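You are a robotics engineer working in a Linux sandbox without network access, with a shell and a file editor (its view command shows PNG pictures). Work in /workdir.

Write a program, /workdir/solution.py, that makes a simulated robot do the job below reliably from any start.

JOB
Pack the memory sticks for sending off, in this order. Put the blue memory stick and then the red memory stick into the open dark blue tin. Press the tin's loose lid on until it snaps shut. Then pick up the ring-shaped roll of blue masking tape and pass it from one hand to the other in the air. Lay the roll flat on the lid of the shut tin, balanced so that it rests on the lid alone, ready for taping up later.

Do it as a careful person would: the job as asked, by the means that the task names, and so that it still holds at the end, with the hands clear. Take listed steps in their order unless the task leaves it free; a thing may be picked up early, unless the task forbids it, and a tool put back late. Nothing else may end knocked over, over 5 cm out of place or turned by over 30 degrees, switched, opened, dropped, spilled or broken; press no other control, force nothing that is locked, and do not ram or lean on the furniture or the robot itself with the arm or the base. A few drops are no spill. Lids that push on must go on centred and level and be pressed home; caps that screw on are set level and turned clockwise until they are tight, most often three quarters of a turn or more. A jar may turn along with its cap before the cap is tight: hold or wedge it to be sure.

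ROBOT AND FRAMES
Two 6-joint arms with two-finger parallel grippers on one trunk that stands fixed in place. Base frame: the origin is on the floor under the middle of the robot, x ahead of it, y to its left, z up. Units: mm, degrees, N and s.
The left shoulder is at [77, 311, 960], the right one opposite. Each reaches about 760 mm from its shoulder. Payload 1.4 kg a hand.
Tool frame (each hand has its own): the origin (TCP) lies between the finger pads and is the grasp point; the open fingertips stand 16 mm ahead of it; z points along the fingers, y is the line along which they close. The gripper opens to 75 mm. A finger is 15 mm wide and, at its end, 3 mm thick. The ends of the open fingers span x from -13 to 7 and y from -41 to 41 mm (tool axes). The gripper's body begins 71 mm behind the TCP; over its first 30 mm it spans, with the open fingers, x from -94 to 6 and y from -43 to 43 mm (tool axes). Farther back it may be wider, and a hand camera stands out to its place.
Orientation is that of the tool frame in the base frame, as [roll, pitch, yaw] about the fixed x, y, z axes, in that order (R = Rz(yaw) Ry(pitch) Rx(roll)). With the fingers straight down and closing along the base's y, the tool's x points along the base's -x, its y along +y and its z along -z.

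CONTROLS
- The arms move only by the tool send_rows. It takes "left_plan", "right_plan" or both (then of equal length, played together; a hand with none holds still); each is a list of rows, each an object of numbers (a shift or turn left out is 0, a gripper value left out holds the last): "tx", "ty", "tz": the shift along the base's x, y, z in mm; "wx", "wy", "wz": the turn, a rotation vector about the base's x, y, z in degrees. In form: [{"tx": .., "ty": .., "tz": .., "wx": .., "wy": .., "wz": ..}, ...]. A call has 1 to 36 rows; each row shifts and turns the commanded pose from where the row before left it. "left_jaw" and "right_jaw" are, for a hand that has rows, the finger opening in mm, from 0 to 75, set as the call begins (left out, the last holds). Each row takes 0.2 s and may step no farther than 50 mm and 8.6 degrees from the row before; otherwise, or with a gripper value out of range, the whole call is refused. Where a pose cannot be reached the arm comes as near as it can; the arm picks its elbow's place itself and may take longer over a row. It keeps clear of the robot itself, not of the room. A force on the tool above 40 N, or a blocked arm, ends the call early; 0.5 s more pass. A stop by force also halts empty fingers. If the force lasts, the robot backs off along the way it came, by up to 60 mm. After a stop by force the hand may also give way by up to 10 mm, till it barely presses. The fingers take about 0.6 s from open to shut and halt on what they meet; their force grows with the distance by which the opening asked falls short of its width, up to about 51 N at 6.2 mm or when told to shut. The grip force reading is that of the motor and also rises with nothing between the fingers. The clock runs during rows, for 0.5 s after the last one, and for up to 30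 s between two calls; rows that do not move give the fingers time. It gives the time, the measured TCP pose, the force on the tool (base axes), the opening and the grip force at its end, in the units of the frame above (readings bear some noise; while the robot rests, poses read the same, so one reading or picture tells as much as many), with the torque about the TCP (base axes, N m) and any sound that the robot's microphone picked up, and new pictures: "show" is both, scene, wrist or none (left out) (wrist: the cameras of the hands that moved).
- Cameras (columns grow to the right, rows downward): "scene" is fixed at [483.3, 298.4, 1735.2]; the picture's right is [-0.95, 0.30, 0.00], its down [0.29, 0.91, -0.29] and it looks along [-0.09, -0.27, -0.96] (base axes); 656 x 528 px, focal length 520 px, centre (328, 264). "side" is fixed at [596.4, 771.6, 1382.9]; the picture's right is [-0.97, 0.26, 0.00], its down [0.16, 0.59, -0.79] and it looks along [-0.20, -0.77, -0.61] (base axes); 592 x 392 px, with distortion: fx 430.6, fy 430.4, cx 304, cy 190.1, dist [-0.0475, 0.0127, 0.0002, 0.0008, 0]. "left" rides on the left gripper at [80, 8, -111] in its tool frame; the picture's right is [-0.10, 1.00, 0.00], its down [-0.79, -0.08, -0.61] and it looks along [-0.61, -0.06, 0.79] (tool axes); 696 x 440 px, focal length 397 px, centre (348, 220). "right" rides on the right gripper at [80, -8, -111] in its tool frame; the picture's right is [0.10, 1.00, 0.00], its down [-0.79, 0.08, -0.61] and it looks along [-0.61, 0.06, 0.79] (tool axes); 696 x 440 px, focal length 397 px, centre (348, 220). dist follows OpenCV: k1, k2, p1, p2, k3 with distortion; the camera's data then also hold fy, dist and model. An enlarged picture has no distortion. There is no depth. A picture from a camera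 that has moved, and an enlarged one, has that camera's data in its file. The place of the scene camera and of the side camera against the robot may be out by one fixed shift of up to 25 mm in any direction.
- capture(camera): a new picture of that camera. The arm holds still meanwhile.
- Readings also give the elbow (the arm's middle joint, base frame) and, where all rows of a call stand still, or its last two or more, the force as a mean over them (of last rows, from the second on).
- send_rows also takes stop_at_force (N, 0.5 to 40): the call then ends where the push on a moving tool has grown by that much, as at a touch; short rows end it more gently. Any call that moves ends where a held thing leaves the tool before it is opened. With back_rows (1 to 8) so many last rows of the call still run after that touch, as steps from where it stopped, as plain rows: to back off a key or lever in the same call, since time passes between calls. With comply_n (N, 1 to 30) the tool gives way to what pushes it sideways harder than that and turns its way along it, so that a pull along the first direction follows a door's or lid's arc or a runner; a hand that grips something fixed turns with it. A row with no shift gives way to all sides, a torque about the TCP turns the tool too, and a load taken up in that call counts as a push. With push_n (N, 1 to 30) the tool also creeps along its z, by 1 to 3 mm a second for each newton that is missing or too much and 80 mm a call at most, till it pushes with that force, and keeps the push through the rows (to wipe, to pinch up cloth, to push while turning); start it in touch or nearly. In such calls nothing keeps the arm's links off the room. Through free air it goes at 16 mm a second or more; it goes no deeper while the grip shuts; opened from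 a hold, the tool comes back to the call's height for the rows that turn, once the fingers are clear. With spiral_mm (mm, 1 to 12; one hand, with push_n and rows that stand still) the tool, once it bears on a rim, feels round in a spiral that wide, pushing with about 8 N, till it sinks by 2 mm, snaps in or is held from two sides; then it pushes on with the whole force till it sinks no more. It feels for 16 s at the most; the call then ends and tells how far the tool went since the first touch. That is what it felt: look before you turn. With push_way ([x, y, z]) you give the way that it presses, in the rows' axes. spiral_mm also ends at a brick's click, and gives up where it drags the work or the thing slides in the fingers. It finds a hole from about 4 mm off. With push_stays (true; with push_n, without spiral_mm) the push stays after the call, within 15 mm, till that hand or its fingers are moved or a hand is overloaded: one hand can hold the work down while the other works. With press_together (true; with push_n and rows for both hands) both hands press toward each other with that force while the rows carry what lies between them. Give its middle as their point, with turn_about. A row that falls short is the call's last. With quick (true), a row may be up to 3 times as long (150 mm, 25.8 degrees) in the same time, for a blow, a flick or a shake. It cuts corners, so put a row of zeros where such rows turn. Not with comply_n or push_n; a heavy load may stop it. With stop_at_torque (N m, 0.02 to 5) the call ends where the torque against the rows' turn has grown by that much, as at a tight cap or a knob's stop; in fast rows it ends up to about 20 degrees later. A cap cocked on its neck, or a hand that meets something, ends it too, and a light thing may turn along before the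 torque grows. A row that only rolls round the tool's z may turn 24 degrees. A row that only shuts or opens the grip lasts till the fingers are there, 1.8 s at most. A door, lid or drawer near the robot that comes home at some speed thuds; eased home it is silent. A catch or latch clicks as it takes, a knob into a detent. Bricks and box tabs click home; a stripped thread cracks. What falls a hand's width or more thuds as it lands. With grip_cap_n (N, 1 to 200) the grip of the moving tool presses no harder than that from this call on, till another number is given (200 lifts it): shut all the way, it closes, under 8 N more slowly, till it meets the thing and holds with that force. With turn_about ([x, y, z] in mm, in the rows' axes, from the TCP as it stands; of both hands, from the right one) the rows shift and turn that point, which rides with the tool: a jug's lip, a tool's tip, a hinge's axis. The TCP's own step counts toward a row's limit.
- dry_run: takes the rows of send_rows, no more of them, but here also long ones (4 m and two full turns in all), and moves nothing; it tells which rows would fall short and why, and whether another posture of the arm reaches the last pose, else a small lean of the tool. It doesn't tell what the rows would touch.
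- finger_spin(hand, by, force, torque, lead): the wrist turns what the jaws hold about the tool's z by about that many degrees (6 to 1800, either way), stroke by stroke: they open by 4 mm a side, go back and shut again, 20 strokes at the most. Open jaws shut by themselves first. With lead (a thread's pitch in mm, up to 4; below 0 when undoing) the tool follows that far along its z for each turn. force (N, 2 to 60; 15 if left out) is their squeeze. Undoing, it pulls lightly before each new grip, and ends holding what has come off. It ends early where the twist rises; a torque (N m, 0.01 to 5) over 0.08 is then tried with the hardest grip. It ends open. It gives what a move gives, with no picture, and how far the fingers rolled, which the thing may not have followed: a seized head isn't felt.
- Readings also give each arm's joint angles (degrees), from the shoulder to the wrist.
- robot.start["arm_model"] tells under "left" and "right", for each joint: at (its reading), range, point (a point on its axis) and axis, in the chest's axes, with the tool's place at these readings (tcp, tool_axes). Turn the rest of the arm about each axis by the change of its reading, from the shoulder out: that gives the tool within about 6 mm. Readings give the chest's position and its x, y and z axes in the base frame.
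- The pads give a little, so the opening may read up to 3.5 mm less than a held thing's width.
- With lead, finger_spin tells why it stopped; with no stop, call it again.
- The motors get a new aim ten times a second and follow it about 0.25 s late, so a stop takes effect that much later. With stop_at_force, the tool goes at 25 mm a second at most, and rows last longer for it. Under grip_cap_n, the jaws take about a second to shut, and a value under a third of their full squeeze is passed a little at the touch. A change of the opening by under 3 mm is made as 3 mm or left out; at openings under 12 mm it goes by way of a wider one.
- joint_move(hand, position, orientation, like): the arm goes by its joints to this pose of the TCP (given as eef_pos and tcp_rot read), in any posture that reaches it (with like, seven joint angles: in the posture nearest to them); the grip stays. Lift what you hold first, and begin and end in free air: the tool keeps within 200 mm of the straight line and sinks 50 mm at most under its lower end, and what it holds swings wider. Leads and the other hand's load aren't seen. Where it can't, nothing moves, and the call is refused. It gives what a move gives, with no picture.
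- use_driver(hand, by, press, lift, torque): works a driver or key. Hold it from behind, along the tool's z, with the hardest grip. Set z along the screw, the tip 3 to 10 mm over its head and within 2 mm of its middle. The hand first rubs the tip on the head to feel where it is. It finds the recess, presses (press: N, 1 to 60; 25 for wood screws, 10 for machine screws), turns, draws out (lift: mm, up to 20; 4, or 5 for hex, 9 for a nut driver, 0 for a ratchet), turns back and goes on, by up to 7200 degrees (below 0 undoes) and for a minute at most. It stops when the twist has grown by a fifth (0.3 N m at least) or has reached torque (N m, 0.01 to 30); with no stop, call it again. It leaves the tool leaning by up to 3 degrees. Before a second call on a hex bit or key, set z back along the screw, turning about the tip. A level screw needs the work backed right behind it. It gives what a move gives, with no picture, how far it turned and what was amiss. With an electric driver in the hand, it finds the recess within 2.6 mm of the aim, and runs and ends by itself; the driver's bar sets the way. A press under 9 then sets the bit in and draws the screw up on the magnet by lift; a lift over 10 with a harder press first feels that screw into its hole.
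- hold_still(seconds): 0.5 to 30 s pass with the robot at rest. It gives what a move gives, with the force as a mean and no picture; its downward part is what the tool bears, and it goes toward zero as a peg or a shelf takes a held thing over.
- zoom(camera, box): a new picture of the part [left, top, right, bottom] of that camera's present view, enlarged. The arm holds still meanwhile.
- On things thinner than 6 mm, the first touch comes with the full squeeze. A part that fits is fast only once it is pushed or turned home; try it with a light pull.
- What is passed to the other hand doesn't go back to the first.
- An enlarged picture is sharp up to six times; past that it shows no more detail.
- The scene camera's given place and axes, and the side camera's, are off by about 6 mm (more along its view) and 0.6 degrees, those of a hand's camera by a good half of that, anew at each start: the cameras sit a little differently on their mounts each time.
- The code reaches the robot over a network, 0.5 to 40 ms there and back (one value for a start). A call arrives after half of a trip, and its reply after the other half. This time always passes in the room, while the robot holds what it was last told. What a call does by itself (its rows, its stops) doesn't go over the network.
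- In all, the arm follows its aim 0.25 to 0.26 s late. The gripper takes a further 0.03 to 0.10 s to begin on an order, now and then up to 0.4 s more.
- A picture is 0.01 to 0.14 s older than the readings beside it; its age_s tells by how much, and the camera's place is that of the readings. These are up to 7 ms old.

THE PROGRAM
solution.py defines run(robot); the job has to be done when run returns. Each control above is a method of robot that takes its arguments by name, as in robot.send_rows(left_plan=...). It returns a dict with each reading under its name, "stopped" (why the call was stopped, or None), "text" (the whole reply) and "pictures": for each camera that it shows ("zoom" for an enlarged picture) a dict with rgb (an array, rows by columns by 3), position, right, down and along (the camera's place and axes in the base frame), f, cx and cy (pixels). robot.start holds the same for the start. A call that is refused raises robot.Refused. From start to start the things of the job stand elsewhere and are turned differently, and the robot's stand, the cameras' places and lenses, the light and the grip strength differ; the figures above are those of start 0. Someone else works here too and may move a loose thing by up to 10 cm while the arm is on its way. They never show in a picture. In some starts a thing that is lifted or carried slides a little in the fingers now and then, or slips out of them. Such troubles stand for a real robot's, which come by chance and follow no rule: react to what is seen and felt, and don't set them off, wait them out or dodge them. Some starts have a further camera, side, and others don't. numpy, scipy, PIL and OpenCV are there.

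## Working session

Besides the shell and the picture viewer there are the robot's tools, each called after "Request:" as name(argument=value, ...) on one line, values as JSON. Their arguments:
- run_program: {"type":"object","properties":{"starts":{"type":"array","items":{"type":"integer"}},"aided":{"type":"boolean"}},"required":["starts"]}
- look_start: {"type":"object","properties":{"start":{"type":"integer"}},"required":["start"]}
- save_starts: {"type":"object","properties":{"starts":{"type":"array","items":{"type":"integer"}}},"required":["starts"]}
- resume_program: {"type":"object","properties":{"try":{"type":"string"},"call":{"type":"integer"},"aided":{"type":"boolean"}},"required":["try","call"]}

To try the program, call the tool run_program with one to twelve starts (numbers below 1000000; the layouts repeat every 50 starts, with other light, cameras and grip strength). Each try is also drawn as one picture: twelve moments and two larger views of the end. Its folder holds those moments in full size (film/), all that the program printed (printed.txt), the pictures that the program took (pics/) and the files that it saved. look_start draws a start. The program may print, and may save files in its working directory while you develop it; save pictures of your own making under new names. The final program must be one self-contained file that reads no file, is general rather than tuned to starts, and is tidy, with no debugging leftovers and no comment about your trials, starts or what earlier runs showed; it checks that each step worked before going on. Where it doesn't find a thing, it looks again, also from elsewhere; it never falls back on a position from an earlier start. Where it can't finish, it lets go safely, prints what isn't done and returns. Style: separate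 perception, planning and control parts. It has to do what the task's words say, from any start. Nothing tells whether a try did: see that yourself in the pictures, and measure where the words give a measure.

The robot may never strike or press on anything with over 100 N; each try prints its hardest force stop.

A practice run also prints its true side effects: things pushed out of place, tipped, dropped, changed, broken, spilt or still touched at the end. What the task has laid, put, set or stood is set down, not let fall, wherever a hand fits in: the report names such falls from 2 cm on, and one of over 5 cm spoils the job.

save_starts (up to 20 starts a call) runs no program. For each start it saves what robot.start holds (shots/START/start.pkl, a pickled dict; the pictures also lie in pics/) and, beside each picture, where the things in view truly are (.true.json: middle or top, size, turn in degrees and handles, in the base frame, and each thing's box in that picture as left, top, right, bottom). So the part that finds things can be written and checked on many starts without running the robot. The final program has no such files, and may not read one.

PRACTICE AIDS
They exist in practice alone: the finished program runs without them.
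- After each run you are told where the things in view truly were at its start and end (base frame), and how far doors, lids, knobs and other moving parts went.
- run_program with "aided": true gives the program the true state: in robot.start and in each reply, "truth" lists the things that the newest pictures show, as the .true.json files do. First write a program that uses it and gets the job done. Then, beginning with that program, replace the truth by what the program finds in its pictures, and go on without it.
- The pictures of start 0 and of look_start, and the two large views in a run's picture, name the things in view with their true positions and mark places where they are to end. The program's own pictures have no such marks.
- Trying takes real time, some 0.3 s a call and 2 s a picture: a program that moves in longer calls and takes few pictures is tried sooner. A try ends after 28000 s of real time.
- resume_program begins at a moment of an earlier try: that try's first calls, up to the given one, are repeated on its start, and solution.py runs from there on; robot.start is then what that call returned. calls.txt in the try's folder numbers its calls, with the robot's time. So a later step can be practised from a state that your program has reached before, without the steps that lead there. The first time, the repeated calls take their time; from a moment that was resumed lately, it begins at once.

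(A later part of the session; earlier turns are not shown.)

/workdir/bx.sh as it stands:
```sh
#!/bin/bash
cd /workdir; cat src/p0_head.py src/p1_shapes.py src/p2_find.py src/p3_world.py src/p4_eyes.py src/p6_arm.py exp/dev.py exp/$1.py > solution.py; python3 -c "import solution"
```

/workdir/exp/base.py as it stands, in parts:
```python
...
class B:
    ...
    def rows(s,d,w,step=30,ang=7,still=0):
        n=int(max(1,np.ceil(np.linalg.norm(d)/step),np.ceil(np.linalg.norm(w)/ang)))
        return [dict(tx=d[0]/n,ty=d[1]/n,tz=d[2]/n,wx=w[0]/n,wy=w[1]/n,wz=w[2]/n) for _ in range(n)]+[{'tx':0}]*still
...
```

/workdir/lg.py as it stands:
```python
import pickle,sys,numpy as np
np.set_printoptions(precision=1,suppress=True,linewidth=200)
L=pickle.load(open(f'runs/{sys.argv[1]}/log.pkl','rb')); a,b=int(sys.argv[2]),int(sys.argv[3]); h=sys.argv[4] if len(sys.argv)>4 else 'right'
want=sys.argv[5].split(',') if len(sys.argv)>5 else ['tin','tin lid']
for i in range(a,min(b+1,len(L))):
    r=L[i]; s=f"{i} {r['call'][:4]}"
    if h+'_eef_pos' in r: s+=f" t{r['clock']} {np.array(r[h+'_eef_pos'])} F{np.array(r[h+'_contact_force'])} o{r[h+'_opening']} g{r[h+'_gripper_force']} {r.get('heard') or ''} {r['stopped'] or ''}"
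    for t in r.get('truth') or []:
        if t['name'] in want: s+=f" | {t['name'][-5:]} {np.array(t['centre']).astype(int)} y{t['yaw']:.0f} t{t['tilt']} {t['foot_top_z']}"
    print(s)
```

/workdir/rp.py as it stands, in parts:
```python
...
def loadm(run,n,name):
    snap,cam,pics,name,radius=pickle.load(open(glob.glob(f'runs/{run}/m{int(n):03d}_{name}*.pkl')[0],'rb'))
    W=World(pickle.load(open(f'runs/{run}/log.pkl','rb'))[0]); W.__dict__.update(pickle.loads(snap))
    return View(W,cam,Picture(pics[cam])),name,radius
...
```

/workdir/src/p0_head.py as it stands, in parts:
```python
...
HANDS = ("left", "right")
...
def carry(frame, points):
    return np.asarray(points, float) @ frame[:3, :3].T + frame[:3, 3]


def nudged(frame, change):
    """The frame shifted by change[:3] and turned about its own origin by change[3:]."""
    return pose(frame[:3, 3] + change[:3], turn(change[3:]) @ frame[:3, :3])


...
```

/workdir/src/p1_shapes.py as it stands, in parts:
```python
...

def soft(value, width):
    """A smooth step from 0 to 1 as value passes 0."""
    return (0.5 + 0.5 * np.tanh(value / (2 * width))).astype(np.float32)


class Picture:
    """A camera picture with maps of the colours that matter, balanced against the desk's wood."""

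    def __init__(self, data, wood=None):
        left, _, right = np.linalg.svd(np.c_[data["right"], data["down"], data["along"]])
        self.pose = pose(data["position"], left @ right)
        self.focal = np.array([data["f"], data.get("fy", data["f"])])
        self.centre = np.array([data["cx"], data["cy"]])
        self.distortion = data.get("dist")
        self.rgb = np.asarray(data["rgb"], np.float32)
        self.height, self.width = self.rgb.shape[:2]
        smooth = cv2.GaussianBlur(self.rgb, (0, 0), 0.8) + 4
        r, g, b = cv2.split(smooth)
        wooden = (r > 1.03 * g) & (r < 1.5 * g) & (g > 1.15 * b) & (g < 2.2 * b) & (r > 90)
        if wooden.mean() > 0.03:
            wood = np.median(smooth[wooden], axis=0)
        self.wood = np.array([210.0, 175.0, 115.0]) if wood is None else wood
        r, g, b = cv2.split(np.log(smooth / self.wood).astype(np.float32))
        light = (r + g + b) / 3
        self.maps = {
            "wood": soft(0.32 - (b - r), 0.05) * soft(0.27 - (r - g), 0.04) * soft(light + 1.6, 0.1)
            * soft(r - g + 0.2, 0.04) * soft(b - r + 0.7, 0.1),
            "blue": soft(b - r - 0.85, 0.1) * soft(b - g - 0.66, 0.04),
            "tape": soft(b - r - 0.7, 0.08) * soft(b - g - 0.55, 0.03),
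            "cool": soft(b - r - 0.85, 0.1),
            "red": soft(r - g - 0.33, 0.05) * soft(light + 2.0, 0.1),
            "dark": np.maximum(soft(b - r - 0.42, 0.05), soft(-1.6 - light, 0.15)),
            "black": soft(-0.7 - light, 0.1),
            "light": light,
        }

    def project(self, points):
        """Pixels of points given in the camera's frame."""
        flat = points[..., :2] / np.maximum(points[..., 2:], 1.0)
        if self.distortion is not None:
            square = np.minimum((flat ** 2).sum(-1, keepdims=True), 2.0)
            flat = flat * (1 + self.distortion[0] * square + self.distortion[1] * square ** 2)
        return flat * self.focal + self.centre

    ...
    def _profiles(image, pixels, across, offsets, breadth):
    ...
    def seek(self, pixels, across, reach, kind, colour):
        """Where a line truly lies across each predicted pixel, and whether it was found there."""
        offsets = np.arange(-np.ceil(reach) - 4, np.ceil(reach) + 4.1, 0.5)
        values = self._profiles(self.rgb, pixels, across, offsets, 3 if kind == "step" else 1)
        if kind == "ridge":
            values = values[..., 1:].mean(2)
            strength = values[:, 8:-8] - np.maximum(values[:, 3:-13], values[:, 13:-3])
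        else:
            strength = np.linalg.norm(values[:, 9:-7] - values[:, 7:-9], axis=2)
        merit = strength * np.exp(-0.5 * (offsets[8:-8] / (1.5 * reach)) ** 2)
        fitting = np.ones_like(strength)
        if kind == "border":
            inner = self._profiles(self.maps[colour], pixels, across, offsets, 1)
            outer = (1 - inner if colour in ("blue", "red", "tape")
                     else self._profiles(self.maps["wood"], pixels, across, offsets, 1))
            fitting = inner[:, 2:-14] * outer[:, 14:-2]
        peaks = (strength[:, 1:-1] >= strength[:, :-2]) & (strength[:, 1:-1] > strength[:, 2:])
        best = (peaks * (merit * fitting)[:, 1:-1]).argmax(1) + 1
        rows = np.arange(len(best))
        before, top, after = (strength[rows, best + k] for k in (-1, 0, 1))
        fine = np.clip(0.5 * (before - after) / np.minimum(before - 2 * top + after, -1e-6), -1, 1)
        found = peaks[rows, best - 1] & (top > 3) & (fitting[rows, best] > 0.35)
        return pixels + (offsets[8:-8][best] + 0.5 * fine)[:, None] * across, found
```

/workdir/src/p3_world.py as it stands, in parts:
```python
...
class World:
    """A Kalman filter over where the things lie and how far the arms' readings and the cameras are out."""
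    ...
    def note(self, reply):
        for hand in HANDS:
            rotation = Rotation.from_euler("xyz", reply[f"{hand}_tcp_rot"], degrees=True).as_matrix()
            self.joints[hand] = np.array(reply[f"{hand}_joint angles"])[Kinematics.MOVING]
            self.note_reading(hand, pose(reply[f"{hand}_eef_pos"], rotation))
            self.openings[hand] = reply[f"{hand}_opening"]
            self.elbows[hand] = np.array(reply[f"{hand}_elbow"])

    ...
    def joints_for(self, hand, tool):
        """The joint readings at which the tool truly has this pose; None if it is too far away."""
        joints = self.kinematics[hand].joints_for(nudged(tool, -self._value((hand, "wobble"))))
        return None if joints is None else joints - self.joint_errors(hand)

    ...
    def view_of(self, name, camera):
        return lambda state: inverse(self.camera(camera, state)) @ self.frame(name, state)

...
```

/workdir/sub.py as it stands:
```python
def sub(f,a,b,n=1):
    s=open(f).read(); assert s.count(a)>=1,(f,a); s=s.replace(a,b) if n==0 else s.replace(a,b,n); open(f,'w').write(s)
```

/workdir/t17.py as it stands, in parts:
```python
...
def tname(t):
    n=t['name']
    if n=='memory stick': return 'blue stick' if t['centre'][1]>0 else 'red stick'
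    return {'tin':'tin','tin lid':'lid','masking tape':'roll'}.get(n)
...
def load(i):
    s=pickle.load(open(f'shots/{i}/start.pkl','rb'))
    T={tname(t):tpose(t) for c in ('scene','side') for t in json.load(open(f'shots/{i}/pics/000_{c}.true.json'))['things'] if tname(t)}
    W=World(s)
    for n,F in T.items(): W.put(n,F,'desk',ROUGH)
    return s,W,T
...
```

View /tmp/m.png

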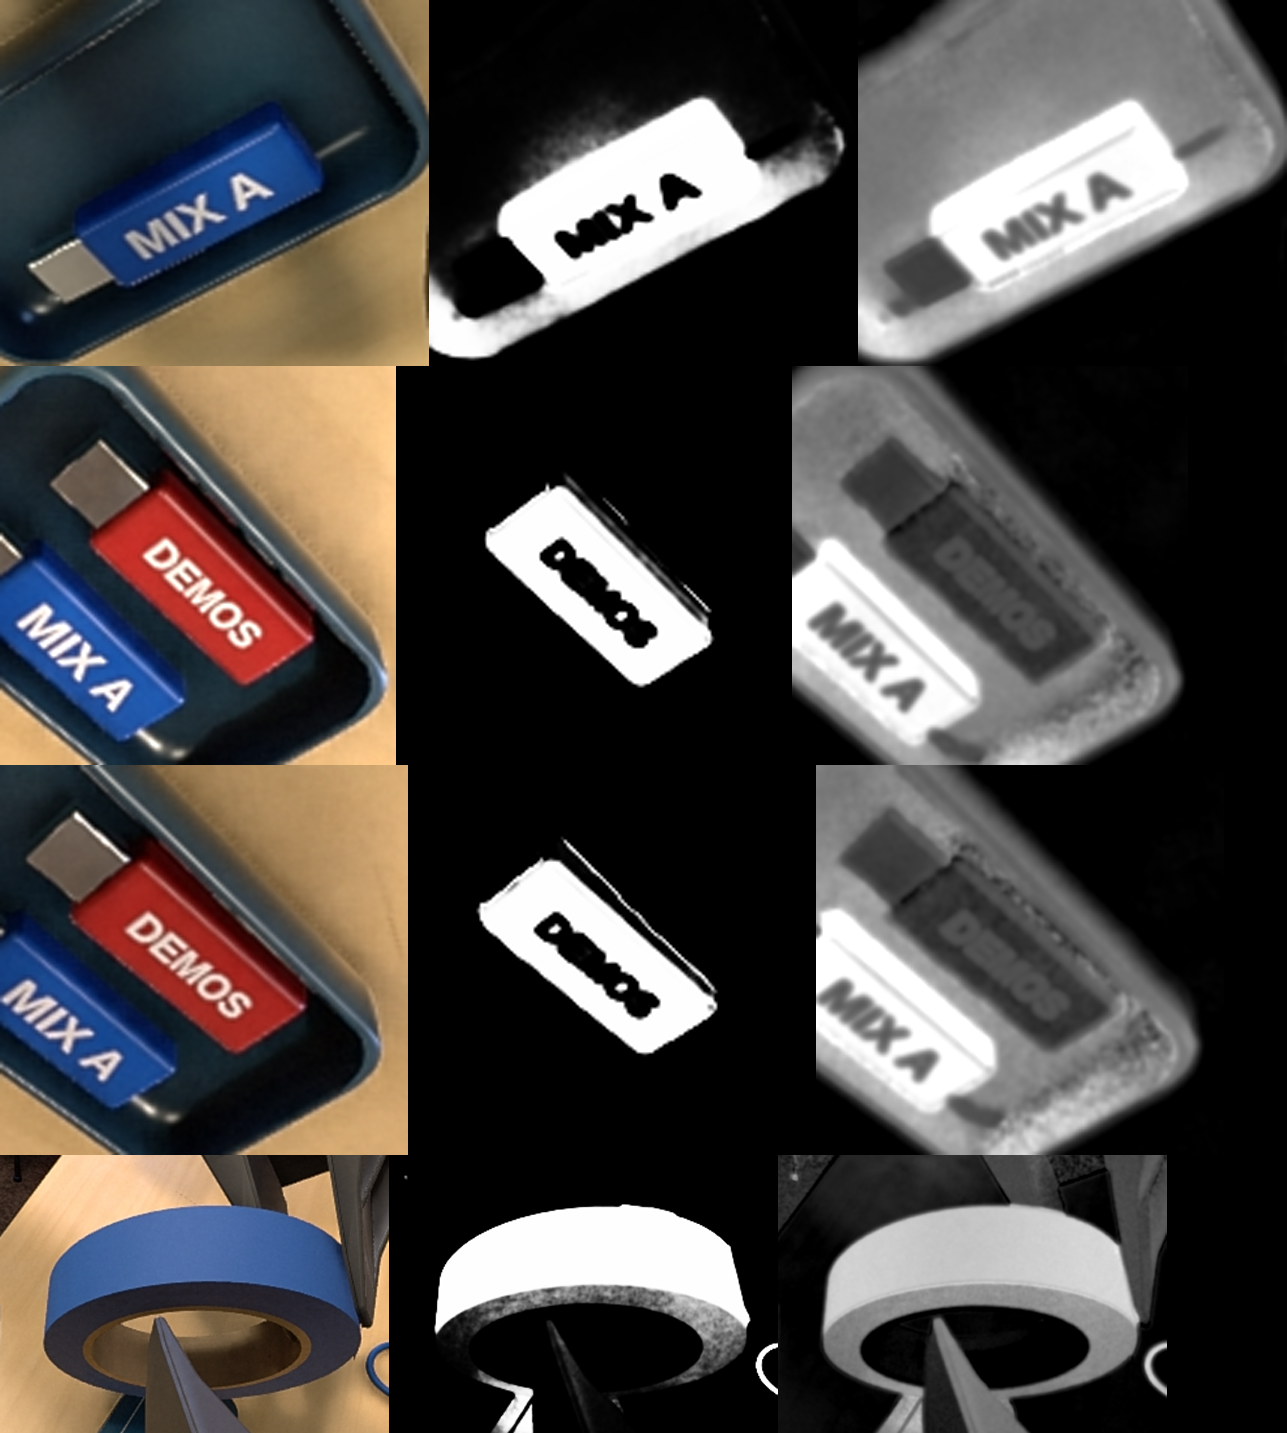

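```bash
cd /workdir && ls shots/0 shots/0/pics; python3 - <<'E'
import json
print(json.dumps(json.load(open('/workdir/shots/0/pics/000_right.true.json')))[:1500])
E
cat t17.py | head -40; ls runs
```

```text
shots/0:
pics
start.pkl

shots/0/pics:
000_left.json
000_left.png
000_left.true.json
000_right.json
000_right.png
000_right.true.json
000_scene.json
000_scene.png
000_scene.true.json
000_side.json
000_side.png
000_side.true.json
{"time_s": 0.0, "things": [{"name": "memory stick", "centre": [500.0, 98.0, 754.0], "size": [18.0, 8.0, 56.0], "yaw": 0.0, "tilt": 90, "foot_top_z": [750.0, 758.0], "box": [525, 235, 577, 252]}, {"name": "tin", "centre": [466.0, -1.0, 758.0], "size": [94.0, 59.0, 17.0], "yaw": 84.0, "tilt": 0, "foot_top_z": [750.0, 767.0], "box": [430, 186, 527, 242]}, {"name": "memory stick", "centre": [510.0, -262.0, 754.0], "size": [18.0, 8.0, 56.0], "yaw": 0.0, "tilt": 90, "foot_top_z": [750.0, 758.0], "box": [245, 219, 268, 235]}, {"name": "masking tape", "centre": [566.0, 278.0, 762.0], "size": [112.0, 112.0, 25.0], "yaw": -128.0, "tilt": 0, "foot_top_z": [750.0, 775.0], "box": [619, 259, 696, 334]}, {"name": "tin lid", "centre": [510.0, -180.0, 751.0], "size": [96.0, 61.0, 3.0], "yaw": 0.0, "tilt": 0, "foot_top_z": [750.0, 753.0], "box": [287, 193, 343, 262]}, {"name": "memory card", "centre": [670.0, 467.0, 772.0], "size": [24.0, 2.0, 32.0], "yaw": -90.0, "tilt": 0, "foot_top_z": [756.0, 788.0]}, {"name": "memory card", "centre": [670.0, 501.0, 772.0], "size": [24.0, 2.0, 32.0], "yaw": -90.0, "tilt": 0, "foot_top_z": [756.0, 788.0]}, {"name": "memory card", "centre": [670.0, 433.0, 772.0], "size": [24.0, 2.0, 32.0], "yaw": -90.0, "tilt": 0, "foot_top_z": [756.0, 788.0]}]}
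import pickle,sys,json,time
for f in ('p0_head','p1_shapes','p2_find','p3_world','p4_eyes','p5_plan'): exec(open(f'src/{f}.py').read())
np.set_printoptions(precision=1,suppress=True,linewidth=170)
def tname(t):
    n=t['name']
    if n=='memory stick': return 'blue stick' if t['centre'][1]>0 else 'red stick'
    return {'tin':'tin','tin lid':'lid','masking tape':'roll'}.get(n)
def tpose(t): return flat_pose(*t['centre'][:2],750,t['yaw']+(90 if t['name']=='memory stick' else 0))
def load(i):
    s=pickle.load(open(f'shots/{i}/start.pkl','rb'))
    T={tname(t):tpose(t) for c in ('scene','side') for t in json.load(open(f'shots/{i}/pics/000_{c}.true.json'))['things'] if tname(t)}
    W=World(s)
    for n,F in T.items(): W.put(n,F,'desk',ROUGH)
    return s,W,T
def pitch(g): return round(np.degrees(np.arcsin(-g.tool[2,0])))
if __name__=='__main__':
  for i in range(30):
    s,W,T=load(i); P=Planner(W); L=P.layout(); out=[]; t0=time.time()
    for n in ('blue stick','red stick','lid'):
        t=P.onto_tin(n,L,1.5)
        if t:
            G=L['tin']@t.goal; out.append(f"{t.hand[0]} p{pitch(t.grip):3d} e{P.ease(t.hand,L[n]@t.grip.tool):3.0f}/{P.ease(t.hand,G@t.grip.tool):3.0f} m{t.merit:3.0f}"); L[n]=G
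        else: out.append('-'*20)
    L=P.layout(); h=P.holds('tin',L,HANDS,4); r=P.holds('roll',L,HANDS,4)
    print(f"{i:2d} {T['tin'][0,3]:.0f} {T['tin'][1,3]:4.0f} {yaw_of(T['tin']):4.0f}",' | '.join(out),'tin',(h[0][1][0],h[0][2].width,round(h[0][0])) if h else None,'roll',(r[0][1][0],pitch(r[0][2]),round(r[0][0])) if r else None,f'{time.time()-t0:.1f}')
003_start0
004_start0
004_start3
004_start7
005_start2
006_start2
007_start0
008_start0
008_start15
008_start2
009_start0
010_start0
011_start12
011_start25
011_start26
011_start4
011_start7
012_start0
013_start0
014_start0
```

```bash
cd /workdir && cat > t22.py <<'E'
import sys
sys.argv=['x']
exec(open('t17.py').read().split("if __name__")[0])
res={}
for i in range(30):
    s,W,T=load(i)
    for cam in s['pictures']:
        P=Picture(s['pictures'][cam]); sm=cv2.GaussianBlur(P.rgb,(0,0),0.8)+4; L=np.log(sm/P.wood)
        for t in json.load(open(f'shots/{i}/pics/000_{cam}.true.json'))['things']:
            n=tname(t)
            if n in ('blue stick','tin','roll','red stick') and 'box' in t:
                a,b,c,d=t['box']
                if a<3 or b<3 or c>P.width-3 or d>P.height-3: continue
                X=L[b:d,a:c].reshape(-1,3)
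                v=X[:,0]-X[:,1] if n=='red stick' else X[:,2]-X[:,1]
                res.setdefault((n,cam if cam not in HANDS else 'hand'),[]).append(np.percentile(v,[70,90,99]))
np.set_printoptions(precision=2)
for k in sorted(res): 
    A=np.array(res[k]); print(k,len(A),'p10',np.percentile(A,10,axis=0),'med',np.median(A,0),'p90',np.percentile(A,90,axis=0))
exec(open('rp.py').read().split("if __name__")[0])
np.set_printoptions(precision=2)
V,name,r=loadm('014_start0',159,'red'); P=V.picture; W=V.world
px=P.project(carry(W.view_of(name,V.camera)(None),(6,0,8))); 
sm=cv2.GaussianBlur(P.rgb,(0,0),0.8)+4; L=np.log(sm/P.wood)
for k in range(0,30,2):
    x,y=int(px[0]+k*0.7),int(px[1]-k*0.7); print(k,P.rgb[y,x],'r-g %.2f b-g %.2f light %.2f'%(L[y,x,0]-L[y,x,1],L[y,x,2]-L[y,x,1],L[y,x].mean()))
V,name,r=loadm('014_start0',48,'blue'); P=V.picture; W=V.world
px=P.project(carry(W.view_of(name,V.camera)(None),(24,0,8))); 
sm=cv2.GaussianBlur(P.rgb,(0,0),0.8)+4; L=np.log(sm/P.wood)
for k in range(-36,50,4):
    x,y=int(px[0]-8+k*0.5),int(px[1]+k*0.86); print(k,P.rgb[y,x],'b-r %.2f b-g %.2f light %.2f'%(L[y,x,2]-L[y,x,0],L[y,x,2]-L[y,x,1],L[y,x].mean()))
E
python3 t22.py
```

```text
('blue stick', 'hand') 50 p10 [0.77 0.96 1.01] med [0.85 0.99 1.06] p90 [0.92 1.04 1.15]
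('blue stick', 'scene') 30 p10 [0.48 0.76 0.86] med [0.59 0.84 0.93] p90 [0.73 0.88 0.98]
('blue stick', 'side') 30 p10 [0.46 0.63 0.73] med [0.58 0.72 0.82] p90 [0.7  0.83 0.92]
('red stick', 'hand') 26 p10 [0.37 0.77 1.01] med [0.8  1.02 1.19] p90 [0.9  1.12 1.35]
('red stick', 'scene') 30 p10 [0.17 0.5  0.6 ] med [0.35 0.69 0.83] p90 [0.5  0.82 0.96]
('red stick', 'side') 30 p10 [0.21 0.4  0.54] med [0.37 0.62 0.82] p90 [0.54 0.78 1.01]
('roll', 'hand') 32 p10 [0.45 0.86 0.91] med [0.78 0.92 1.01] p90 [0.87 1.06 1.21]
('roll', 'scene') 30 p10 [0.56 0.69 0.75] med [0.61 0.76 0.83] p90 [0.67 0.85 0.91]
('roll', 'side') 30 p10 [0.54 0.68 0.8 ] med [0.62 0.77 0.94] p90 [0.73 0.86 1.12]
('tin', 'hand') 39 p10 [0.42 0.52 0.62] med [0.52 0.58 0.71] p90 [0.59 0.69 0.85]
('tin', 'scene') 30 p10 [0.39 0.47 0.62] med [0.48 0.55 0.71] p90 [0.54 0.61 0.79]
('tin', 'side') 30 p10 [0.36 0.42 0.52] med [0.47 0.52 0.66] p90 [0.54 0.61 0.79]
0 [131.  38.  31.] r-g 0.57 b-g 0.26 light -0.74
2 [226. 181. 170.] r-g 0.03 b-g 0.32 light 0.03
4 [255. 216. 208.] r-g 0.02 b-g 0.33 light 0.07
6 [153.  35.  30.] r-g 1.03 b-g 0.26 light -0.98
8 [164.  35.  31.] r-g 1.22 b-g 0.25 light -1.06
10 [158.  32.  27.] r-g 1.26 b-g 0.23 light -1.12
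12 [150.  32.  26.] r-g 1.16 b-g 0.24 light -1.10
14 [151.  52.  49.] r-g 0.76 b-g 0.32 light -0.78
16 [95. 19. 18.] r-g 1.07 b-g 0.35 light -1.41
18 [63.  1.  1.] r-g 1.90 b-g 0.30 light -2.35
20 [52.  4.  4.] r-g 1.60 b-g 0.29 light -2.41
22 [74. 55. 53.] r-g 0.05 b-g 0.35 light -1.00
24 [76. 77. 77.] r-g -0.21 b-g 0.38 light -0.73
26 [113. 120. 126.] r-g -0.30 b-g 0.43 light -0.49
28 [62. 70. 78.] r-g -0.34 b-g 0.46 light -0.78
-36 [37. 58. 65.] b-r 1.10 b-g 0.50 light -1.03
-32 [33. 54. 62.] b-r 1.16 b-g 0.52 light -1.10
-28 [30. 52. 62.] b-r 1.23 b-g 0.54 light -1.14
-24 [28. 51. 59.] b-r 1.25 b-g 0.53 light -1.19
-20 [18. 36. 46.] b-r 1.38 b-g 0.63 light -1.44
-16 [ 3. 18. 59.] b-r 2.73 b-g 1.40 light -1.99
-12 [ 0. 30. 84.] b-r 2.95 b-g 1.27 light -1.62
-8 [ 75. 109. 171.] b-r 1.55 b-g 0.89 light -0.48
-4 [ 25.  77. 149.] b-r 2.21 b-g 1.02 light -0.78
0 [ 27.  77. 149.] b-r 2.16 b-g 1.02 light -0.77
4 [ 27.  75. 142.] b-r 2.12 b-g 1.01 light -0.79
8 [ 27.  72. 137.] b-r 2.10 b-g 1.01 light -0.82
12 [ 26.  67. 131.] b-r 2.07 b-g 1.02 light -0.86
16 [19. 36. 70.] b-r 1.69 b-g 0.97 light -1.27
20 [ 5. 14. 24.] b-r 1.73 b-g 0.84 light -2.26
24 [ 7. 23. 38.] b-r 1.80 b-g 0.80 light -1.88
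28 [45. 51. 52.] b-r 0.65 b-g 0.38 light -0.98
32 [123. 102.  65.] b-r -0.05 b-g -0.05 light -0.48
36 [122. 102.  64.] b-r -0.05 b-g -0.06 light -0.47
40 [127. 107.  70.] b-r -0.00 b-g -0.02 light -0.42
44 [126. 107.  70.] b-r 0.00 b-g -0.02 light -0.42
48 [124. 105.  68.] b-r -0.00 b-g -0.02 light -0.43
```

```bash
cd /workdir && python3 lg.py 014_start0 28 36 left tin,"memory stick" | cut -c1-260; python3 - <<'E'
import pickle,numpy as np
np.set_printoptions(precision=2,suppress=True,linewidth=200)
L=pickle.load(open('/workdir/runs/014_start0/log.pkl','rb'))
for i in (22,24,30,31,32,34,35):
    r=L[i]; rows=np.array([list(x.values()) for x in r['args']['left_plan']]); print(i,rows.sum(0),len(rows),np.array(r['left_joint angles']))
    if i in (24,34): print(rows)
E
grep -v "^   #" runs/014_start0/out.txt | cut -c1-190 | sed -n 121,160p
```

```text
28 send t49.5 [414.7  10.1 820.3] F[ 5.6 -3.9 -1.5] o55.1 g19.7   | stick [418   1 810] y-8 t91 [805.0, 815.0] | tin [466  -1 758] y84 t0 [750.0, 767.0] | stick [ 510 -262  754] y0 t90 [750.0, 758.0]
29 capt | stick [418   1 810] y-8 t91 [805.0, 815.0] | tin [466  -1 758] y84 t0 [750.0, 767.0] | stick [ 510 -262  754] y0 t90 [750.0, 758.0]
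30 send t51.6 [475.2  10.1 807.9] F[-6.5  4.3 -0.2] o55.1 g19.4   | stick [478   1 798] y-8 t91 [793.0, 803.0] | tin [466  -1 758] y84 t0 [750.0, 767.0] | stick [ 510 -262  754] y0 t90 [750.0, 758.0]
31 send t52.9 [472.5   8.6 787.6] F[-0.2  0.7  1.2] o55.1 g19.1   | stick [476   1 778] y-8 t90 [773.0, 782.0] | tin [466  -1 758] y84 t0 [750.0, 767.0] | stick [ 510 -262  754] y0 t90 [750.0, 758.0]
32 send t55.7 [474.5   7.6 790.8] F[ 0.6 -0.6  0.6] o55.1 g19.8   | stick [477  -2 780] y-8 t91 [776.0, 785.0] | tin [466  -1 758] y84 t0 [750.0, 767.0] | stick [ 510 -262  754] y0 t90 [750.0, 758.0]
33 capt | stick [477  -2 780] y-8 t91 [776.0, 785.0] | tin [466  -1 758] y84 t0 [750.0, 767.0] | stick [ 510 -262  754] y0 t90 [750.0, 758.0]
34 send t58.3 [478.5   5.2 769. ] F[-4.   2.4  2.9] o55.1 g19.2   | stick [481  -4 759] y-7 t91 [754.0, 764.0] | tin [466  -1 758] y84 t0 [750.0, 767.0] | stick [ 510 -262  754] y0 t90 [750.0, 758.0]
35 send t59.9 [478.7   4.9 769.2] F[-3.3  2.6  2.1] o63.2 g0.0   | stick [481  -1 758] y-8 t90 [754.0, 762.0] | tin [467   3 758] y84 t0 [750.0, 767.0] | stick [ 510 -262  754] y0 t90 [750.0, 758.0]
36 send t61.8 [479.4   5.2 808.6] F[ 0.   0.4 -2.2] o63.2 g0.0   | stick [481  -1 758] y-8 t90 [754.0, 762.0] | tin [467   3 758] y84 t0 [750.0, 767.0] | stick [ 510 -262  754] y0 t90 [750.0, 758.0]
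22 [ 0.6  0.2  3.7 -0.1 -0.6  0.3] 11 [24.1 50.7  0.  76.6 37.9 96.2 25.7]
24 [ -4.7   2.1 -29.3   0.4   1.3   0.4] 6 [24.2 52.6  0.  77.6 35.1 96.2 26. ]
[[-4.8  2.  -8.2  0.4  1.   0.2]
 [ 0.1 -0.  -2.2 -0.   0.   0.1]
 [ 0.  -0.  -5.2  0.   0.1 -0. ]
 [ 0.  -0.  -6.3  0.   0.1  0. ]
 [-0.   0.1 -5.2  0.   0.   0. ]
 [-0.  -0.  -2.2  0.   0.1  0.1]]
30 [ 61.2   0.2 -20.3   1.1   1.1  -0.4] 5 [35.1 53.5  0.  65.6 44.7 97.9 29.3]
31 [ -5.8  -1.3 -24.1   0.3   0.4  -0.5] 4 [35.4 55.   0.  67.5 41.5 97.8 29.3]
32 [ 5.1 -0.4  9.3 -0.5 -1.   0.6] 11 [35.4 55.1  0.  66.7 42.  97.9 29.4]
34 [  3.6  -0.6 -28.1  -0.3   0.7   1. ] 7 [35.2 58.   0.  66.2 39.4 97.7 29.8]
[[ 2.8 -0.1 -2.7 -0.3 -0.1  0.5]
 [ 0.1 -0.  -1.9 -0.   0.1  0. ]
 [ 0.2 -0.2 -4.7 -0.   0.1  0.1]
 [ 0.2 -0.1 -6.1 -0.   0.2  0.2]
 [ 0.2 -0.1 -6.1 -0.   0.2  0.1]
 [ 0.1 -0.1 -4.7 -0.   0.1  0.1]
 [-0.   0.  -1.9 -0.   0.1  0. ]]
35 [0. 0. 0. 0. 0. 0.] 4 [35.2 58.   0.  66.1 39.4 97.7 29.9]
    191 r tin@desk ok sh0.3 0.98/53 d5.0/0.7 [502.2  -3.8 750.7] yaw 81.0 tilt 0.0  ERR [-3.8 -9.8  1.2] -2
    194 r lid@right ok sh0.9 0.81/240 0.83/248 0.83/245 0.83/246 0.38/124 0.81/241 0.34/99 d0.2/0.1 [ 3.6 -0.1 17.8] yaw -180.0 tilt 24.4  ERR [ -4.9 -11.4   1.5] -1
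    194 r tin@desk ok sh0.3 1.00/51 d0.5/0.1 [502.2  -3.8 750.7] yaw 81.0 tilt 0.0  ERR [-3.8 -9.8  1.2] -2
    197 r lid@right ok sh0.9 0.77/229 0.78/233 0.79/234 0.79/237 0.37/118 0.80/239 0.38/112 d0.1/0.0 [ 3.6 -0.1 17.7] yaw -180.0 tilt 24.4  ERR [ -3.6 -11.6   2.7] -1
    197 r tin@desk ok sh0.3 1.00/59 d0.5/0.2 [502.2  -3.8 750.7] yaw 81.0 tilt 0.0  ERR [-3.8 -9.8  1.2] -2
  homed 197 [-1.  -0.1 -0.1  0.2 -0.   0.2]
  down 198 [ 0.7 -0.1 -0.7 -0.1  0.2 -0. ] F [-1.5, -0.9, 2.5]
  push 199 6 [499.7  -8.  785.1] F [2.0, 1.1, 7.1] ([506.0, 6.0, 758.0], 750.0) ([506.0, 8.0, 770.0], 768.0)
  push 200 12 [498.  -10.5 780.3] F [-3.6, -2.5, 13.1] ([506.0, 6.0, 758.0], 750.0) ([506.0, 6.0, 769.0], 767.0)
  push 201 1 [499.4  -9.3 783.9] F [0.1, -0.1, 2.6] ([506.0, 6.0, 758.0], 750.0) ([506.0, 6.0, 769.0], 767.0)
  jaw 202 right 75.0 -> 74.9 grip 0.0 F [-0.3, -0.6, 1.2]
PLAN #203 t=374 left roll -> desk [494.3 -11.5 120. ] yaw -157.3 tilt 80.0 pitch 10 open 44 merit 16 (-1, 30)
    206 l roll@desk ok sh1.0 0.99/297 d8.4/0.7 [573.  267.2 750.4] yaw -3.4 tilt 0.0  ERR [  7.  -10.8   0.9] 0
    210 l roll@desk ok sh0.9 0.99/292 d2.0/0.2 [573.6 267.  750. ] yaw -3.7 tilt 0.0  ERR [  7.6 -11.    0.5] 0
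    213 l roll@desk ok sh0.9 0.99/272 d0.6/0.1 [573.7 267.  750. ] yaw -3.8 tilt 0.0  ERR [  7.7 -11.    0.5] 0
  homed 213 [-0.3  0.2 -1.1  0.   0.1  0. ]
  down 214 [ 0.1  0.2  2.5  0.   0.2 -0. ] F [0.3, 0.9, 2.7]
  jaw 215 left 0 -> 19.5 grip 30.7 F [5.2, 0.1, 1.5]
    217 l roll@left ok sh0.8 0.99/252 d5.2/0.8 [ -3.3 -46.1  20.3] yaw -148.6 tilt 10.0  ERR [  8.  -10.8   0.3] 0
    221 l roll@left ok sh0.8 0.68/175 0.68/174 0.68/175 0.66/168 0.69/175 0.66/167 0.67/171 d0.2/0.1 [ -3.1 -46.   20.1] yaw -148.7 tilt 10.1  ERR [-6.  -6.8  0.6] 0
     222 fingers NO
    222 r roll@left NO sh0.9 0.51/137 0.51/139 d0.0/0.0 [ -7.5 -45.8  -4.5] yaw -148.7 tilt 10.1  ERR [-6.  -6.8  0.6] 0
Trouble: the roll is not where it was.
Trouble: the right arm cannot reach [ 479. -106.  925.].
Trouble: the right arm cannot reach [ 479. -106.  925.].
Trouble: the right arm cannot reach [ 479. -106.  925.].
Trouble: the right arm cannot reach [ 479. -106.  925.].
Not done: passing the roll over and laying it on the lid.
END calls 224 clock 429.4 real 394
```

```bash
cd /workdir && cat > trail.py <<'E'
import sys,pickle
for f in ('p0_head','p1_shapes','p2_find','p3_world'): exec(open(f'src/{f}.py').read())
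np.set_printoptions(precision=2,suppress=True,linewidth=200,sign=' ',floatmode='fixed')
def trails(run):
    L=pickle.load(open(f'runs/{run}/log.pkl','rb')); W=World(L[0]); cmd=dict(W.readings); prev=dict(W.joints)
    for i,r in enumerate(L[1:],1):
        if r['call']!='send_rows': continue
        W.note(r)
        for h in HANDS:
            rows=r['args'].get(h+'_plan')
            if rows:
                for x in rows: cmd[h]=nudged(cmd[h],np.array(list(x.values())))
                if r['stopped'] or 'out of reach' in r['text']: cmd[h]=W.readings[h]
                t=W.kinematics[h].joints_for(cmd[h])
                yield i,h,len(rows),W.joints[h]-prev[h],t-W.joints[h],W.joints[h],W.openings[h]
        prev=dict(W.joints)
if __name__=='__main__':
    for i,h,n,way,tr,J,o in trails(sys.argv[1]):
        if int(sys.argv[2])<=i<=int(sys.argv[3]) and n!=11 and np.abs(way).max()>0.1 and np.abs(way).max()<12: print(i,h[0],n,'way',way,'trail',tr)
E
python3 trail.py 014_start0 14 36;python3 trail.py 014_start0 100 222
```

```text
15 l 5 way [ 0.28  2.66  1.98 -4.40  0.26 -0.18] trail [ 0.10  0.61  0.54 -0.57  0.26 -0.22]
18 l 3 way [-0.65  1.85 -2.54  0.52 -0.36 -0.36] trail [-0.21  0.76 -1.01  0.64 -0.47 -0.57]
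21 l 3 way [-0.08  0.71 -2.24  1.80 -0.61 -0.42] trail [ 0.06  0.55 -0.40  0.38  0.08 -0.10]
24 l 6 way [ 0.06  1.87  1.04 -2.79  0.02  0.27] trail [-0.13  1.25  0.06 -0.29 -0.04  0.16]
25 l 4 way [-0.15  0.09 -0.10  0.27  0.30 -0.02] trail [ 0.02  1.16  0.16 -0.56 -0.35  0.18]
26 l 7 way [ 0.01 -4.21 -3.30  7.29 -0.00 -0.02] trail [ 0.01 -0.84 -0.82  0.68 -0.34  0.19]
31 l 4 way [ 0.29  1.59  1.78 -3.07 -0.09 -0.06] trail [ 0.20  0.89 -0.25  0.06 -0.06 -0.23]
34 l 7 way [-0.11  3.03 -0.57 -2.53 -0.10  0.55] trail [-0.29  0.94 -0.30 -0.12 -0.24  0.28]
36 l 7 way [-0.09 -3.05 -3.54  6.68 -0.05  0.02] trail [-0.19 -1.10 -0.46  0.32 -0.14  0.18]
101 r 5 way [ 0.26  2.78  1.99 -4.67  0.01  0.06] trail [ 0.08  0.41  0.82 -0.78  0.26  0.41]
104 r 3 way [-0.88  0.45 -0.97 -0.34 -0.30 -1.15] trail [-0.27  0.47  0.11 -0.38 -0.33 -0.14]
107 r 6 way [-0.39  2.00  0.92 -3.19 -0.77 -0.57] trail [-0.07  1.08  0.75 -1.09  0.18  0.02]
108 r 4 way [ 0.02 -0.15  0.38 -0.69 -0.63  0.10] trail [-0.09  1.23  0.37 -0.40  0.80 -0.08]
109 r 7 way [-0.01 -4.55 -3.61  8.19  0.39 -0.01] trail [-0.06 -1.21  0.09 -0.12  0.42 -0.06]
113 r 4 way [ -2.89   7.43 -11.39   3.21  -2.47  -3.27] trail [-0.30  0.74 -0.53  0.30 -0.35 -0.28]
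114 r 4 way [-0.06  1.62  1.74 -2.55 -0.05 -0.08] trail [-0.21  0.48  0.62 -0.91 -0.34 -0.28]
117 r 7 way [-0.39  1.87  1.24 -3.19 -0.66 -0.09] trail [-0.21  0.97  0.56 -0.84 -0.03 -0.39]
118 r 4 way [ 0.07 -0.04 -0.12  0.03  0.01  0.04] trail [-0.28  1.01  0.68 -0.87 -0.04 -0.43]
119 r 6 way [-0.09 -2.86 -4.04  6.70  0.07 -0.32] trail [-0.18 -1.25 -0.02  0.15 -0.07 -0.10]
122 r 8 way [-0.25 -2.26 -7.31  9.38 -0.02 -0.15] trail [-0.25 -0.68 -0.96  0.51 -0.37 -0.13]
127 r 4 way [ 0.33  1.38  1.64 -3.12  0.08 -0.13] trail [-0.07  0.84  0.13 -0.29 -0.06 -0.15]
130 r 3 way [-0.59  0.83 -1.84  0.54 -1.01 -0.79] trail [-0.24  0.82 -0.60  0.20 -0.40 -0.47]
133 r 7 way [ 0.18  2.24  1.17 -3.69  0.10 -0.19] trail [ 0.03  0.50  1.06 -0.81  0.02 -0.36]
134 r 4 way [-0.02 -0.00  1.02 -0.76  0.04 -0.19] trail [ 0.04  0.50  0.04 -0.05 -0.02 -0.17]
135 r 7 way [-0.01 -3.78 -3.40  7.21 -0.04 -0.11] trail [ 0.04 -1.20 -0.64  0.42 -0.02 -0.06]
138 r 6 way [ 0.33  2.08  3.75 -5.41  0.07  0.14] trail [-0.03  0.85 -0.31 -0.08 -0.45  0.23]
141 r 3 way [ 0.16 -0.50  0.42 -0.09  0.15  0.28] trail [ 0.15 -1.56  0.80 -0.61  0.44  0.28]
144 r 3 way [ 0.01  0.01  0.43  0.06  0.00 -0.08] trail [-0.12 -1.16  0.17 -0.18 -0.11  0.25]
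147 r 6 way [ 0.05  1.24  1.63 -3.13  0.10  0.40] trail [ 0.03  0.66  0.54 -0.97  0.23  0.52]
148 r 4 way [ 0.08 -0.12  0.20 -1.01  0.64  0.28] trail [-0.05  0.78  0.34  0.04 -0.41  0.23]
149 r 7 way [-0.21 -3.03 -4.62  7.17 -0.28 -0.09] trail [ 0.17 -1.31 -0.04  0.17 -0.10  0.33]
160 r 8 way [ 0.02 -4.94 -2.33  6.98 -0.03 -0.08] trail [ 0.11 -1.00 -0.45  0.31 -0.09 -0.17]
168 r 8 way [ 0.13 -4.67 -2.88  7.25  0.11  0.03] trail [ 0.13 -1.17 -0.21  0.29  0.02 -0.13]
179 r 6 way [-0.21  3.65  1.94 -5.58  0.05 -0.10] trail [-0.19  0.53  0.55 -0.53 -0.30 -0.24]
182 r 6 way [-0.17  1.37  1.89 -3.58 -0.45 -0.29] trail [-0.24  0.98  0.50 -0.92 -0.27 -0.29]
183 r 4 way [ 0.01 -0.05  0.24 -0.55 -0.21 -0.03] trail [-0.26  1.04  0.26 -0.37 -0.06 -0.25]
184 r 7 way [-0.09 -5.29 -3.04  8.32 -0.04 -0.08] trail [-0.15 -1.06 -0.31  0.03  0.03 -0.18]
189 r 4 way [ 0.25  0.34  3.11 -3.36  0.06 -0.08] trail [ 0.02  0.69  0.22 -0.19  0.13 -0.19]
192 r 3 way [-0.22  0.57 -0.04 -0.68 -0.01  0.03] trail [-0.25  0.48  0.45 -0.86  0.08  0.08]
195 r 3 way [ 0.21 -0.07  0.50 -0.65  0.31 -0.19] trail [ 0.14 -0.60  0.41 -0.45 -0.04  0.06]
198 r 6 way [ 0.02  0.56  2.06 -2.90 -0.33 -0.14] trail [-0.05  1.42  0.04 -0.54 -0.36 -0.22]
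199 r 2 way [ 0.04  0.18  0.04  0.03  0.06  0.03] trail [-0.04  2.77  1.78  1.64  0.86  0.06]
200 r 2 way [ 0.04  0.33  0.37 -0.05  0.54 -0.04] trail [-0.04  4.71  2.87  3.03  1.23  0.16]
201 r 3 way [ 0.02 -0.49  0.18 -0.31 -0.02  0.06] trail [-0.03  1.15  0.31  0.41  0.12 -0.01]
202 r 4 way [-0.00  0.12  0.09 -0.01 -0.03  0.02] trail [-0.02  1.03  0.23  0.42  0.15 -0.03]
203 r 6 way [-0.09 -2.19 -2.36  4.23  0.13 -0.06] trail [ 0.06 -0.98 -0.85  0.72 -0.00  0.03]
208 l 5 way [ 0.07  1.65  2.17 -3.21  0.32  0.50] trail [-0.18  0.80  0.18  0.00  0.12  0.15]
211 l 3 way [-0.11 -0.04 -0.45 -0.11  0.14  0.35] trail [-0.25 -0.20 -0.48 -0.21 -0.10  0.12]
214 l 6 way [ 0.01  1.28  2.26 -3.62  0.05  0.01] trail [-0.04  0.88  0.27 -0.19  0.15  0.11]
215 l 4 way [-0.02  0.23  0.31 -0.35  0.15  0.19] trail [-0.02  0.66 -0.04  0.16  0.00 -0.08]
216 l 7 way [-0.01 -2.84 -4.01  7.20  0.03 -0.09] trail [-0.03 -1.34 -0.66  0.31 -0.06 -0.01]
220 l 5 way [ 7.04  7.88 -9.60  1.71  6.55  1.26] trail [ 0.08  0.27 -0.97  0.15  0.07 -0.10]
```

```bash
cd /workdir && cat > /tmp/e.py <<'E'
from sub import sub
f='src/p1_shapes.py'
sub(f,'''class Picture:
''','''def without_holes(values):
    """A colour map with the gaps filled that lettering leaves in it."""
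    outlines = cv2.findContours((values > 0.5).astype(np.uint8), cv2.RETR_EXTERNAL, cv2.CHAIN_APPROX_SIMPLE)[0]
    return cv2.erode(cv2.drawContours(np.zeros_like(values), outlines, -1, 1.0, cv2.FILLED), np.ones((3, 3), np.uint8))


class Picture:
''')
sub(f,'''soft(b - r - 0.85, 0.1) * soft(b - g - 0.66, 0.04),''','''soft(b - r - 0.85, 0.1) * soft(b - g - 0.66 + 0.3 * np.clip(light + 0.8, -1, 0), 0.04),''')
sub(f,'''soft(r - g - 0.33, 0.05) * soft(light + 2.0, 0.1),''','''soft(r - g - 0.33, 0.05) * soft(r + 2.2, 0.1),''')
sub(f,'''            "light": light,
        }
''','''            "light": light,
        }
        for colour in ("blue", "red"):
            self.maps[colour] = np.maximum(self.maps[colour], without_holes(self.maps[colour]) - self.maps["wood"])
''')
sub(f,'''        fitting = np.ones_like(strength)
        if kind == "border":
            inner = self._profiles(self.maps[colour], pixels, across, offsets, 1)
            outer = (1 - inner if colour in ("blue", "red", "tape")
                     else self._profiles(self.maps["wood"], pixels, across, offsets, 1))
            fitting = inner[:, 2:-14] * outer[:, 14:-2]
''','''        fitting = np.full_like(strength, kind != "border")
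        for pair in BORDERS[colour] if kind == "border" else ():
            inner, outer = (self._profiles(self.maps[name], pixels, across, offsets, 1) for name in pair)
            fitting = np.maximum(fitting, inner[:, 2:-14] * (1 - outer if pair[0] == pair[1] else outer)[:, 14:-2])
''')
sub(f,'''def soft(value, width):''','''# The colours that may meet at the border of a thing; one named twice stands against any other.
BORDERS = {"blue": [("blue", "blue")], "red": [("red", "red")], "tape": [("tape", "tape"), ("dark", "wood")],
           "dark": [("dark", "wood")], "black": [("black", "wood")]}


def soft(value, width):''')
E
python3 /tmp/e.py; python3 rp.py 014_start0 33:blue 38:blue 48:blue 121:red 159:red 175:red 221:roll 222:roll
```

```text
33:blue blue stick plain 0.98 91 surprise 2.9 0.4 [-0.1  0.  -0.  -0.1  0.1 -0.2] sd [0.1 0.1 1.1 1.3 0.8 0.2]
   sight 0.79 [ -0.6  12.1  -0.   -0.4   0.1 177.9] 0.98 92 surprise 612.9 55.4
   -> True [ 1.2  0.1 17.7] 89 19.8
38:blue blue stick plain 0.99 71 surprise 0.9 0.6 [-0.9 -0.5  0.2  0.  -1.4 -1.1] sd [2.  2.  2.1 3.  3.  3. ]
   sight 0.9 [-1.1 -0.9  0.  -0.  -0.  -1.1] 0.99 71 surprise 0.9 0.6
   -> True [ -2.6 -15.    4.2] -1 1.3
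48:blue blue stick plain 0.64 46 surprise 2.2 1.2 [-0.1  0.1  0.4 -0.  -0.1  0.2] sd [0.1 0.2 0.7 0.3 0.3 0.2]
   sight 0.9 [-1.6 -3.8  0.  -0.  -0.  -0.6] 1.0 71 surprise 23.4 1.8
   -> True [ -2.6 -15.1   4. ] -1 0.0
121:red red stick plain 0.72 48 surprise 2.5 2.2 [ 0.2  1.9  1.8 -6.3 -0.1 -1. ] sd [2.  2.  2.1 3.  3.  3. ]
   sight 0.64 [ 1.3  1.8 -0.  -0.   0.   2.9] 0.66 45 surprise 2.2 1.8
   -> True [ 1.4 12.5  5.6] -3 6.6
159:red red stick plain 0.8 57 surprise 3.4 2.6 [-0.6 -3.8 -0.3 -0.1  0.1 -0.7] sd [2.  1.2 1.7 0.3 0.7 0.6]
   sight 0.61 [-0.6 -5.  -0.   0.  -0.   1.2] 0.82 58 surprise 2.9 1.9
   -> True [ 1.5 11.1  4. ] 1 0.0
175:red red stick plain 0.88 63 surprise 2.6 1.0 [-0.9 -4.   0.1 -0.   0.1 -0.7] sd [2.  1.  1.6 0.3 0.7 0.5]
   sight 0.63 [-0.6 -5.  -0.   0.  -0.   0.8] 0.87 60 surprise 2.5 0.9
   -> True [ 1.4 10.9  4. ] 1 0.0
221:roll roll plain 0.97 248 surprise 4.6 0.5 [ 0.   0.  -0.1  0.1 -0.  -0. ] sd [0.1 0.  0.3 0.1 1.  0.9]
   sight 0.48 [ 0.9  0.4 -0.3  0.   0.   0. ] 0.96 246 surprise 4.7 0.6
   -> True [ -3.2 -46.1  20.3] -149 10.1
222:roll roll plain 0.93 251 surprise 1.7 1.6 [ 3.4 -4.   1.7  1.4  0.  -0.9] sd [4.2 3.9 4.4 1.7 2.  1.9]
   sight 0.21 [-0.  -1.7  8.4  0.   0.   0. ] 0.95 258 surprise 8.5 3.7
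   -> True [ -7.5 -45.8  -4.1] -149 10.7
```

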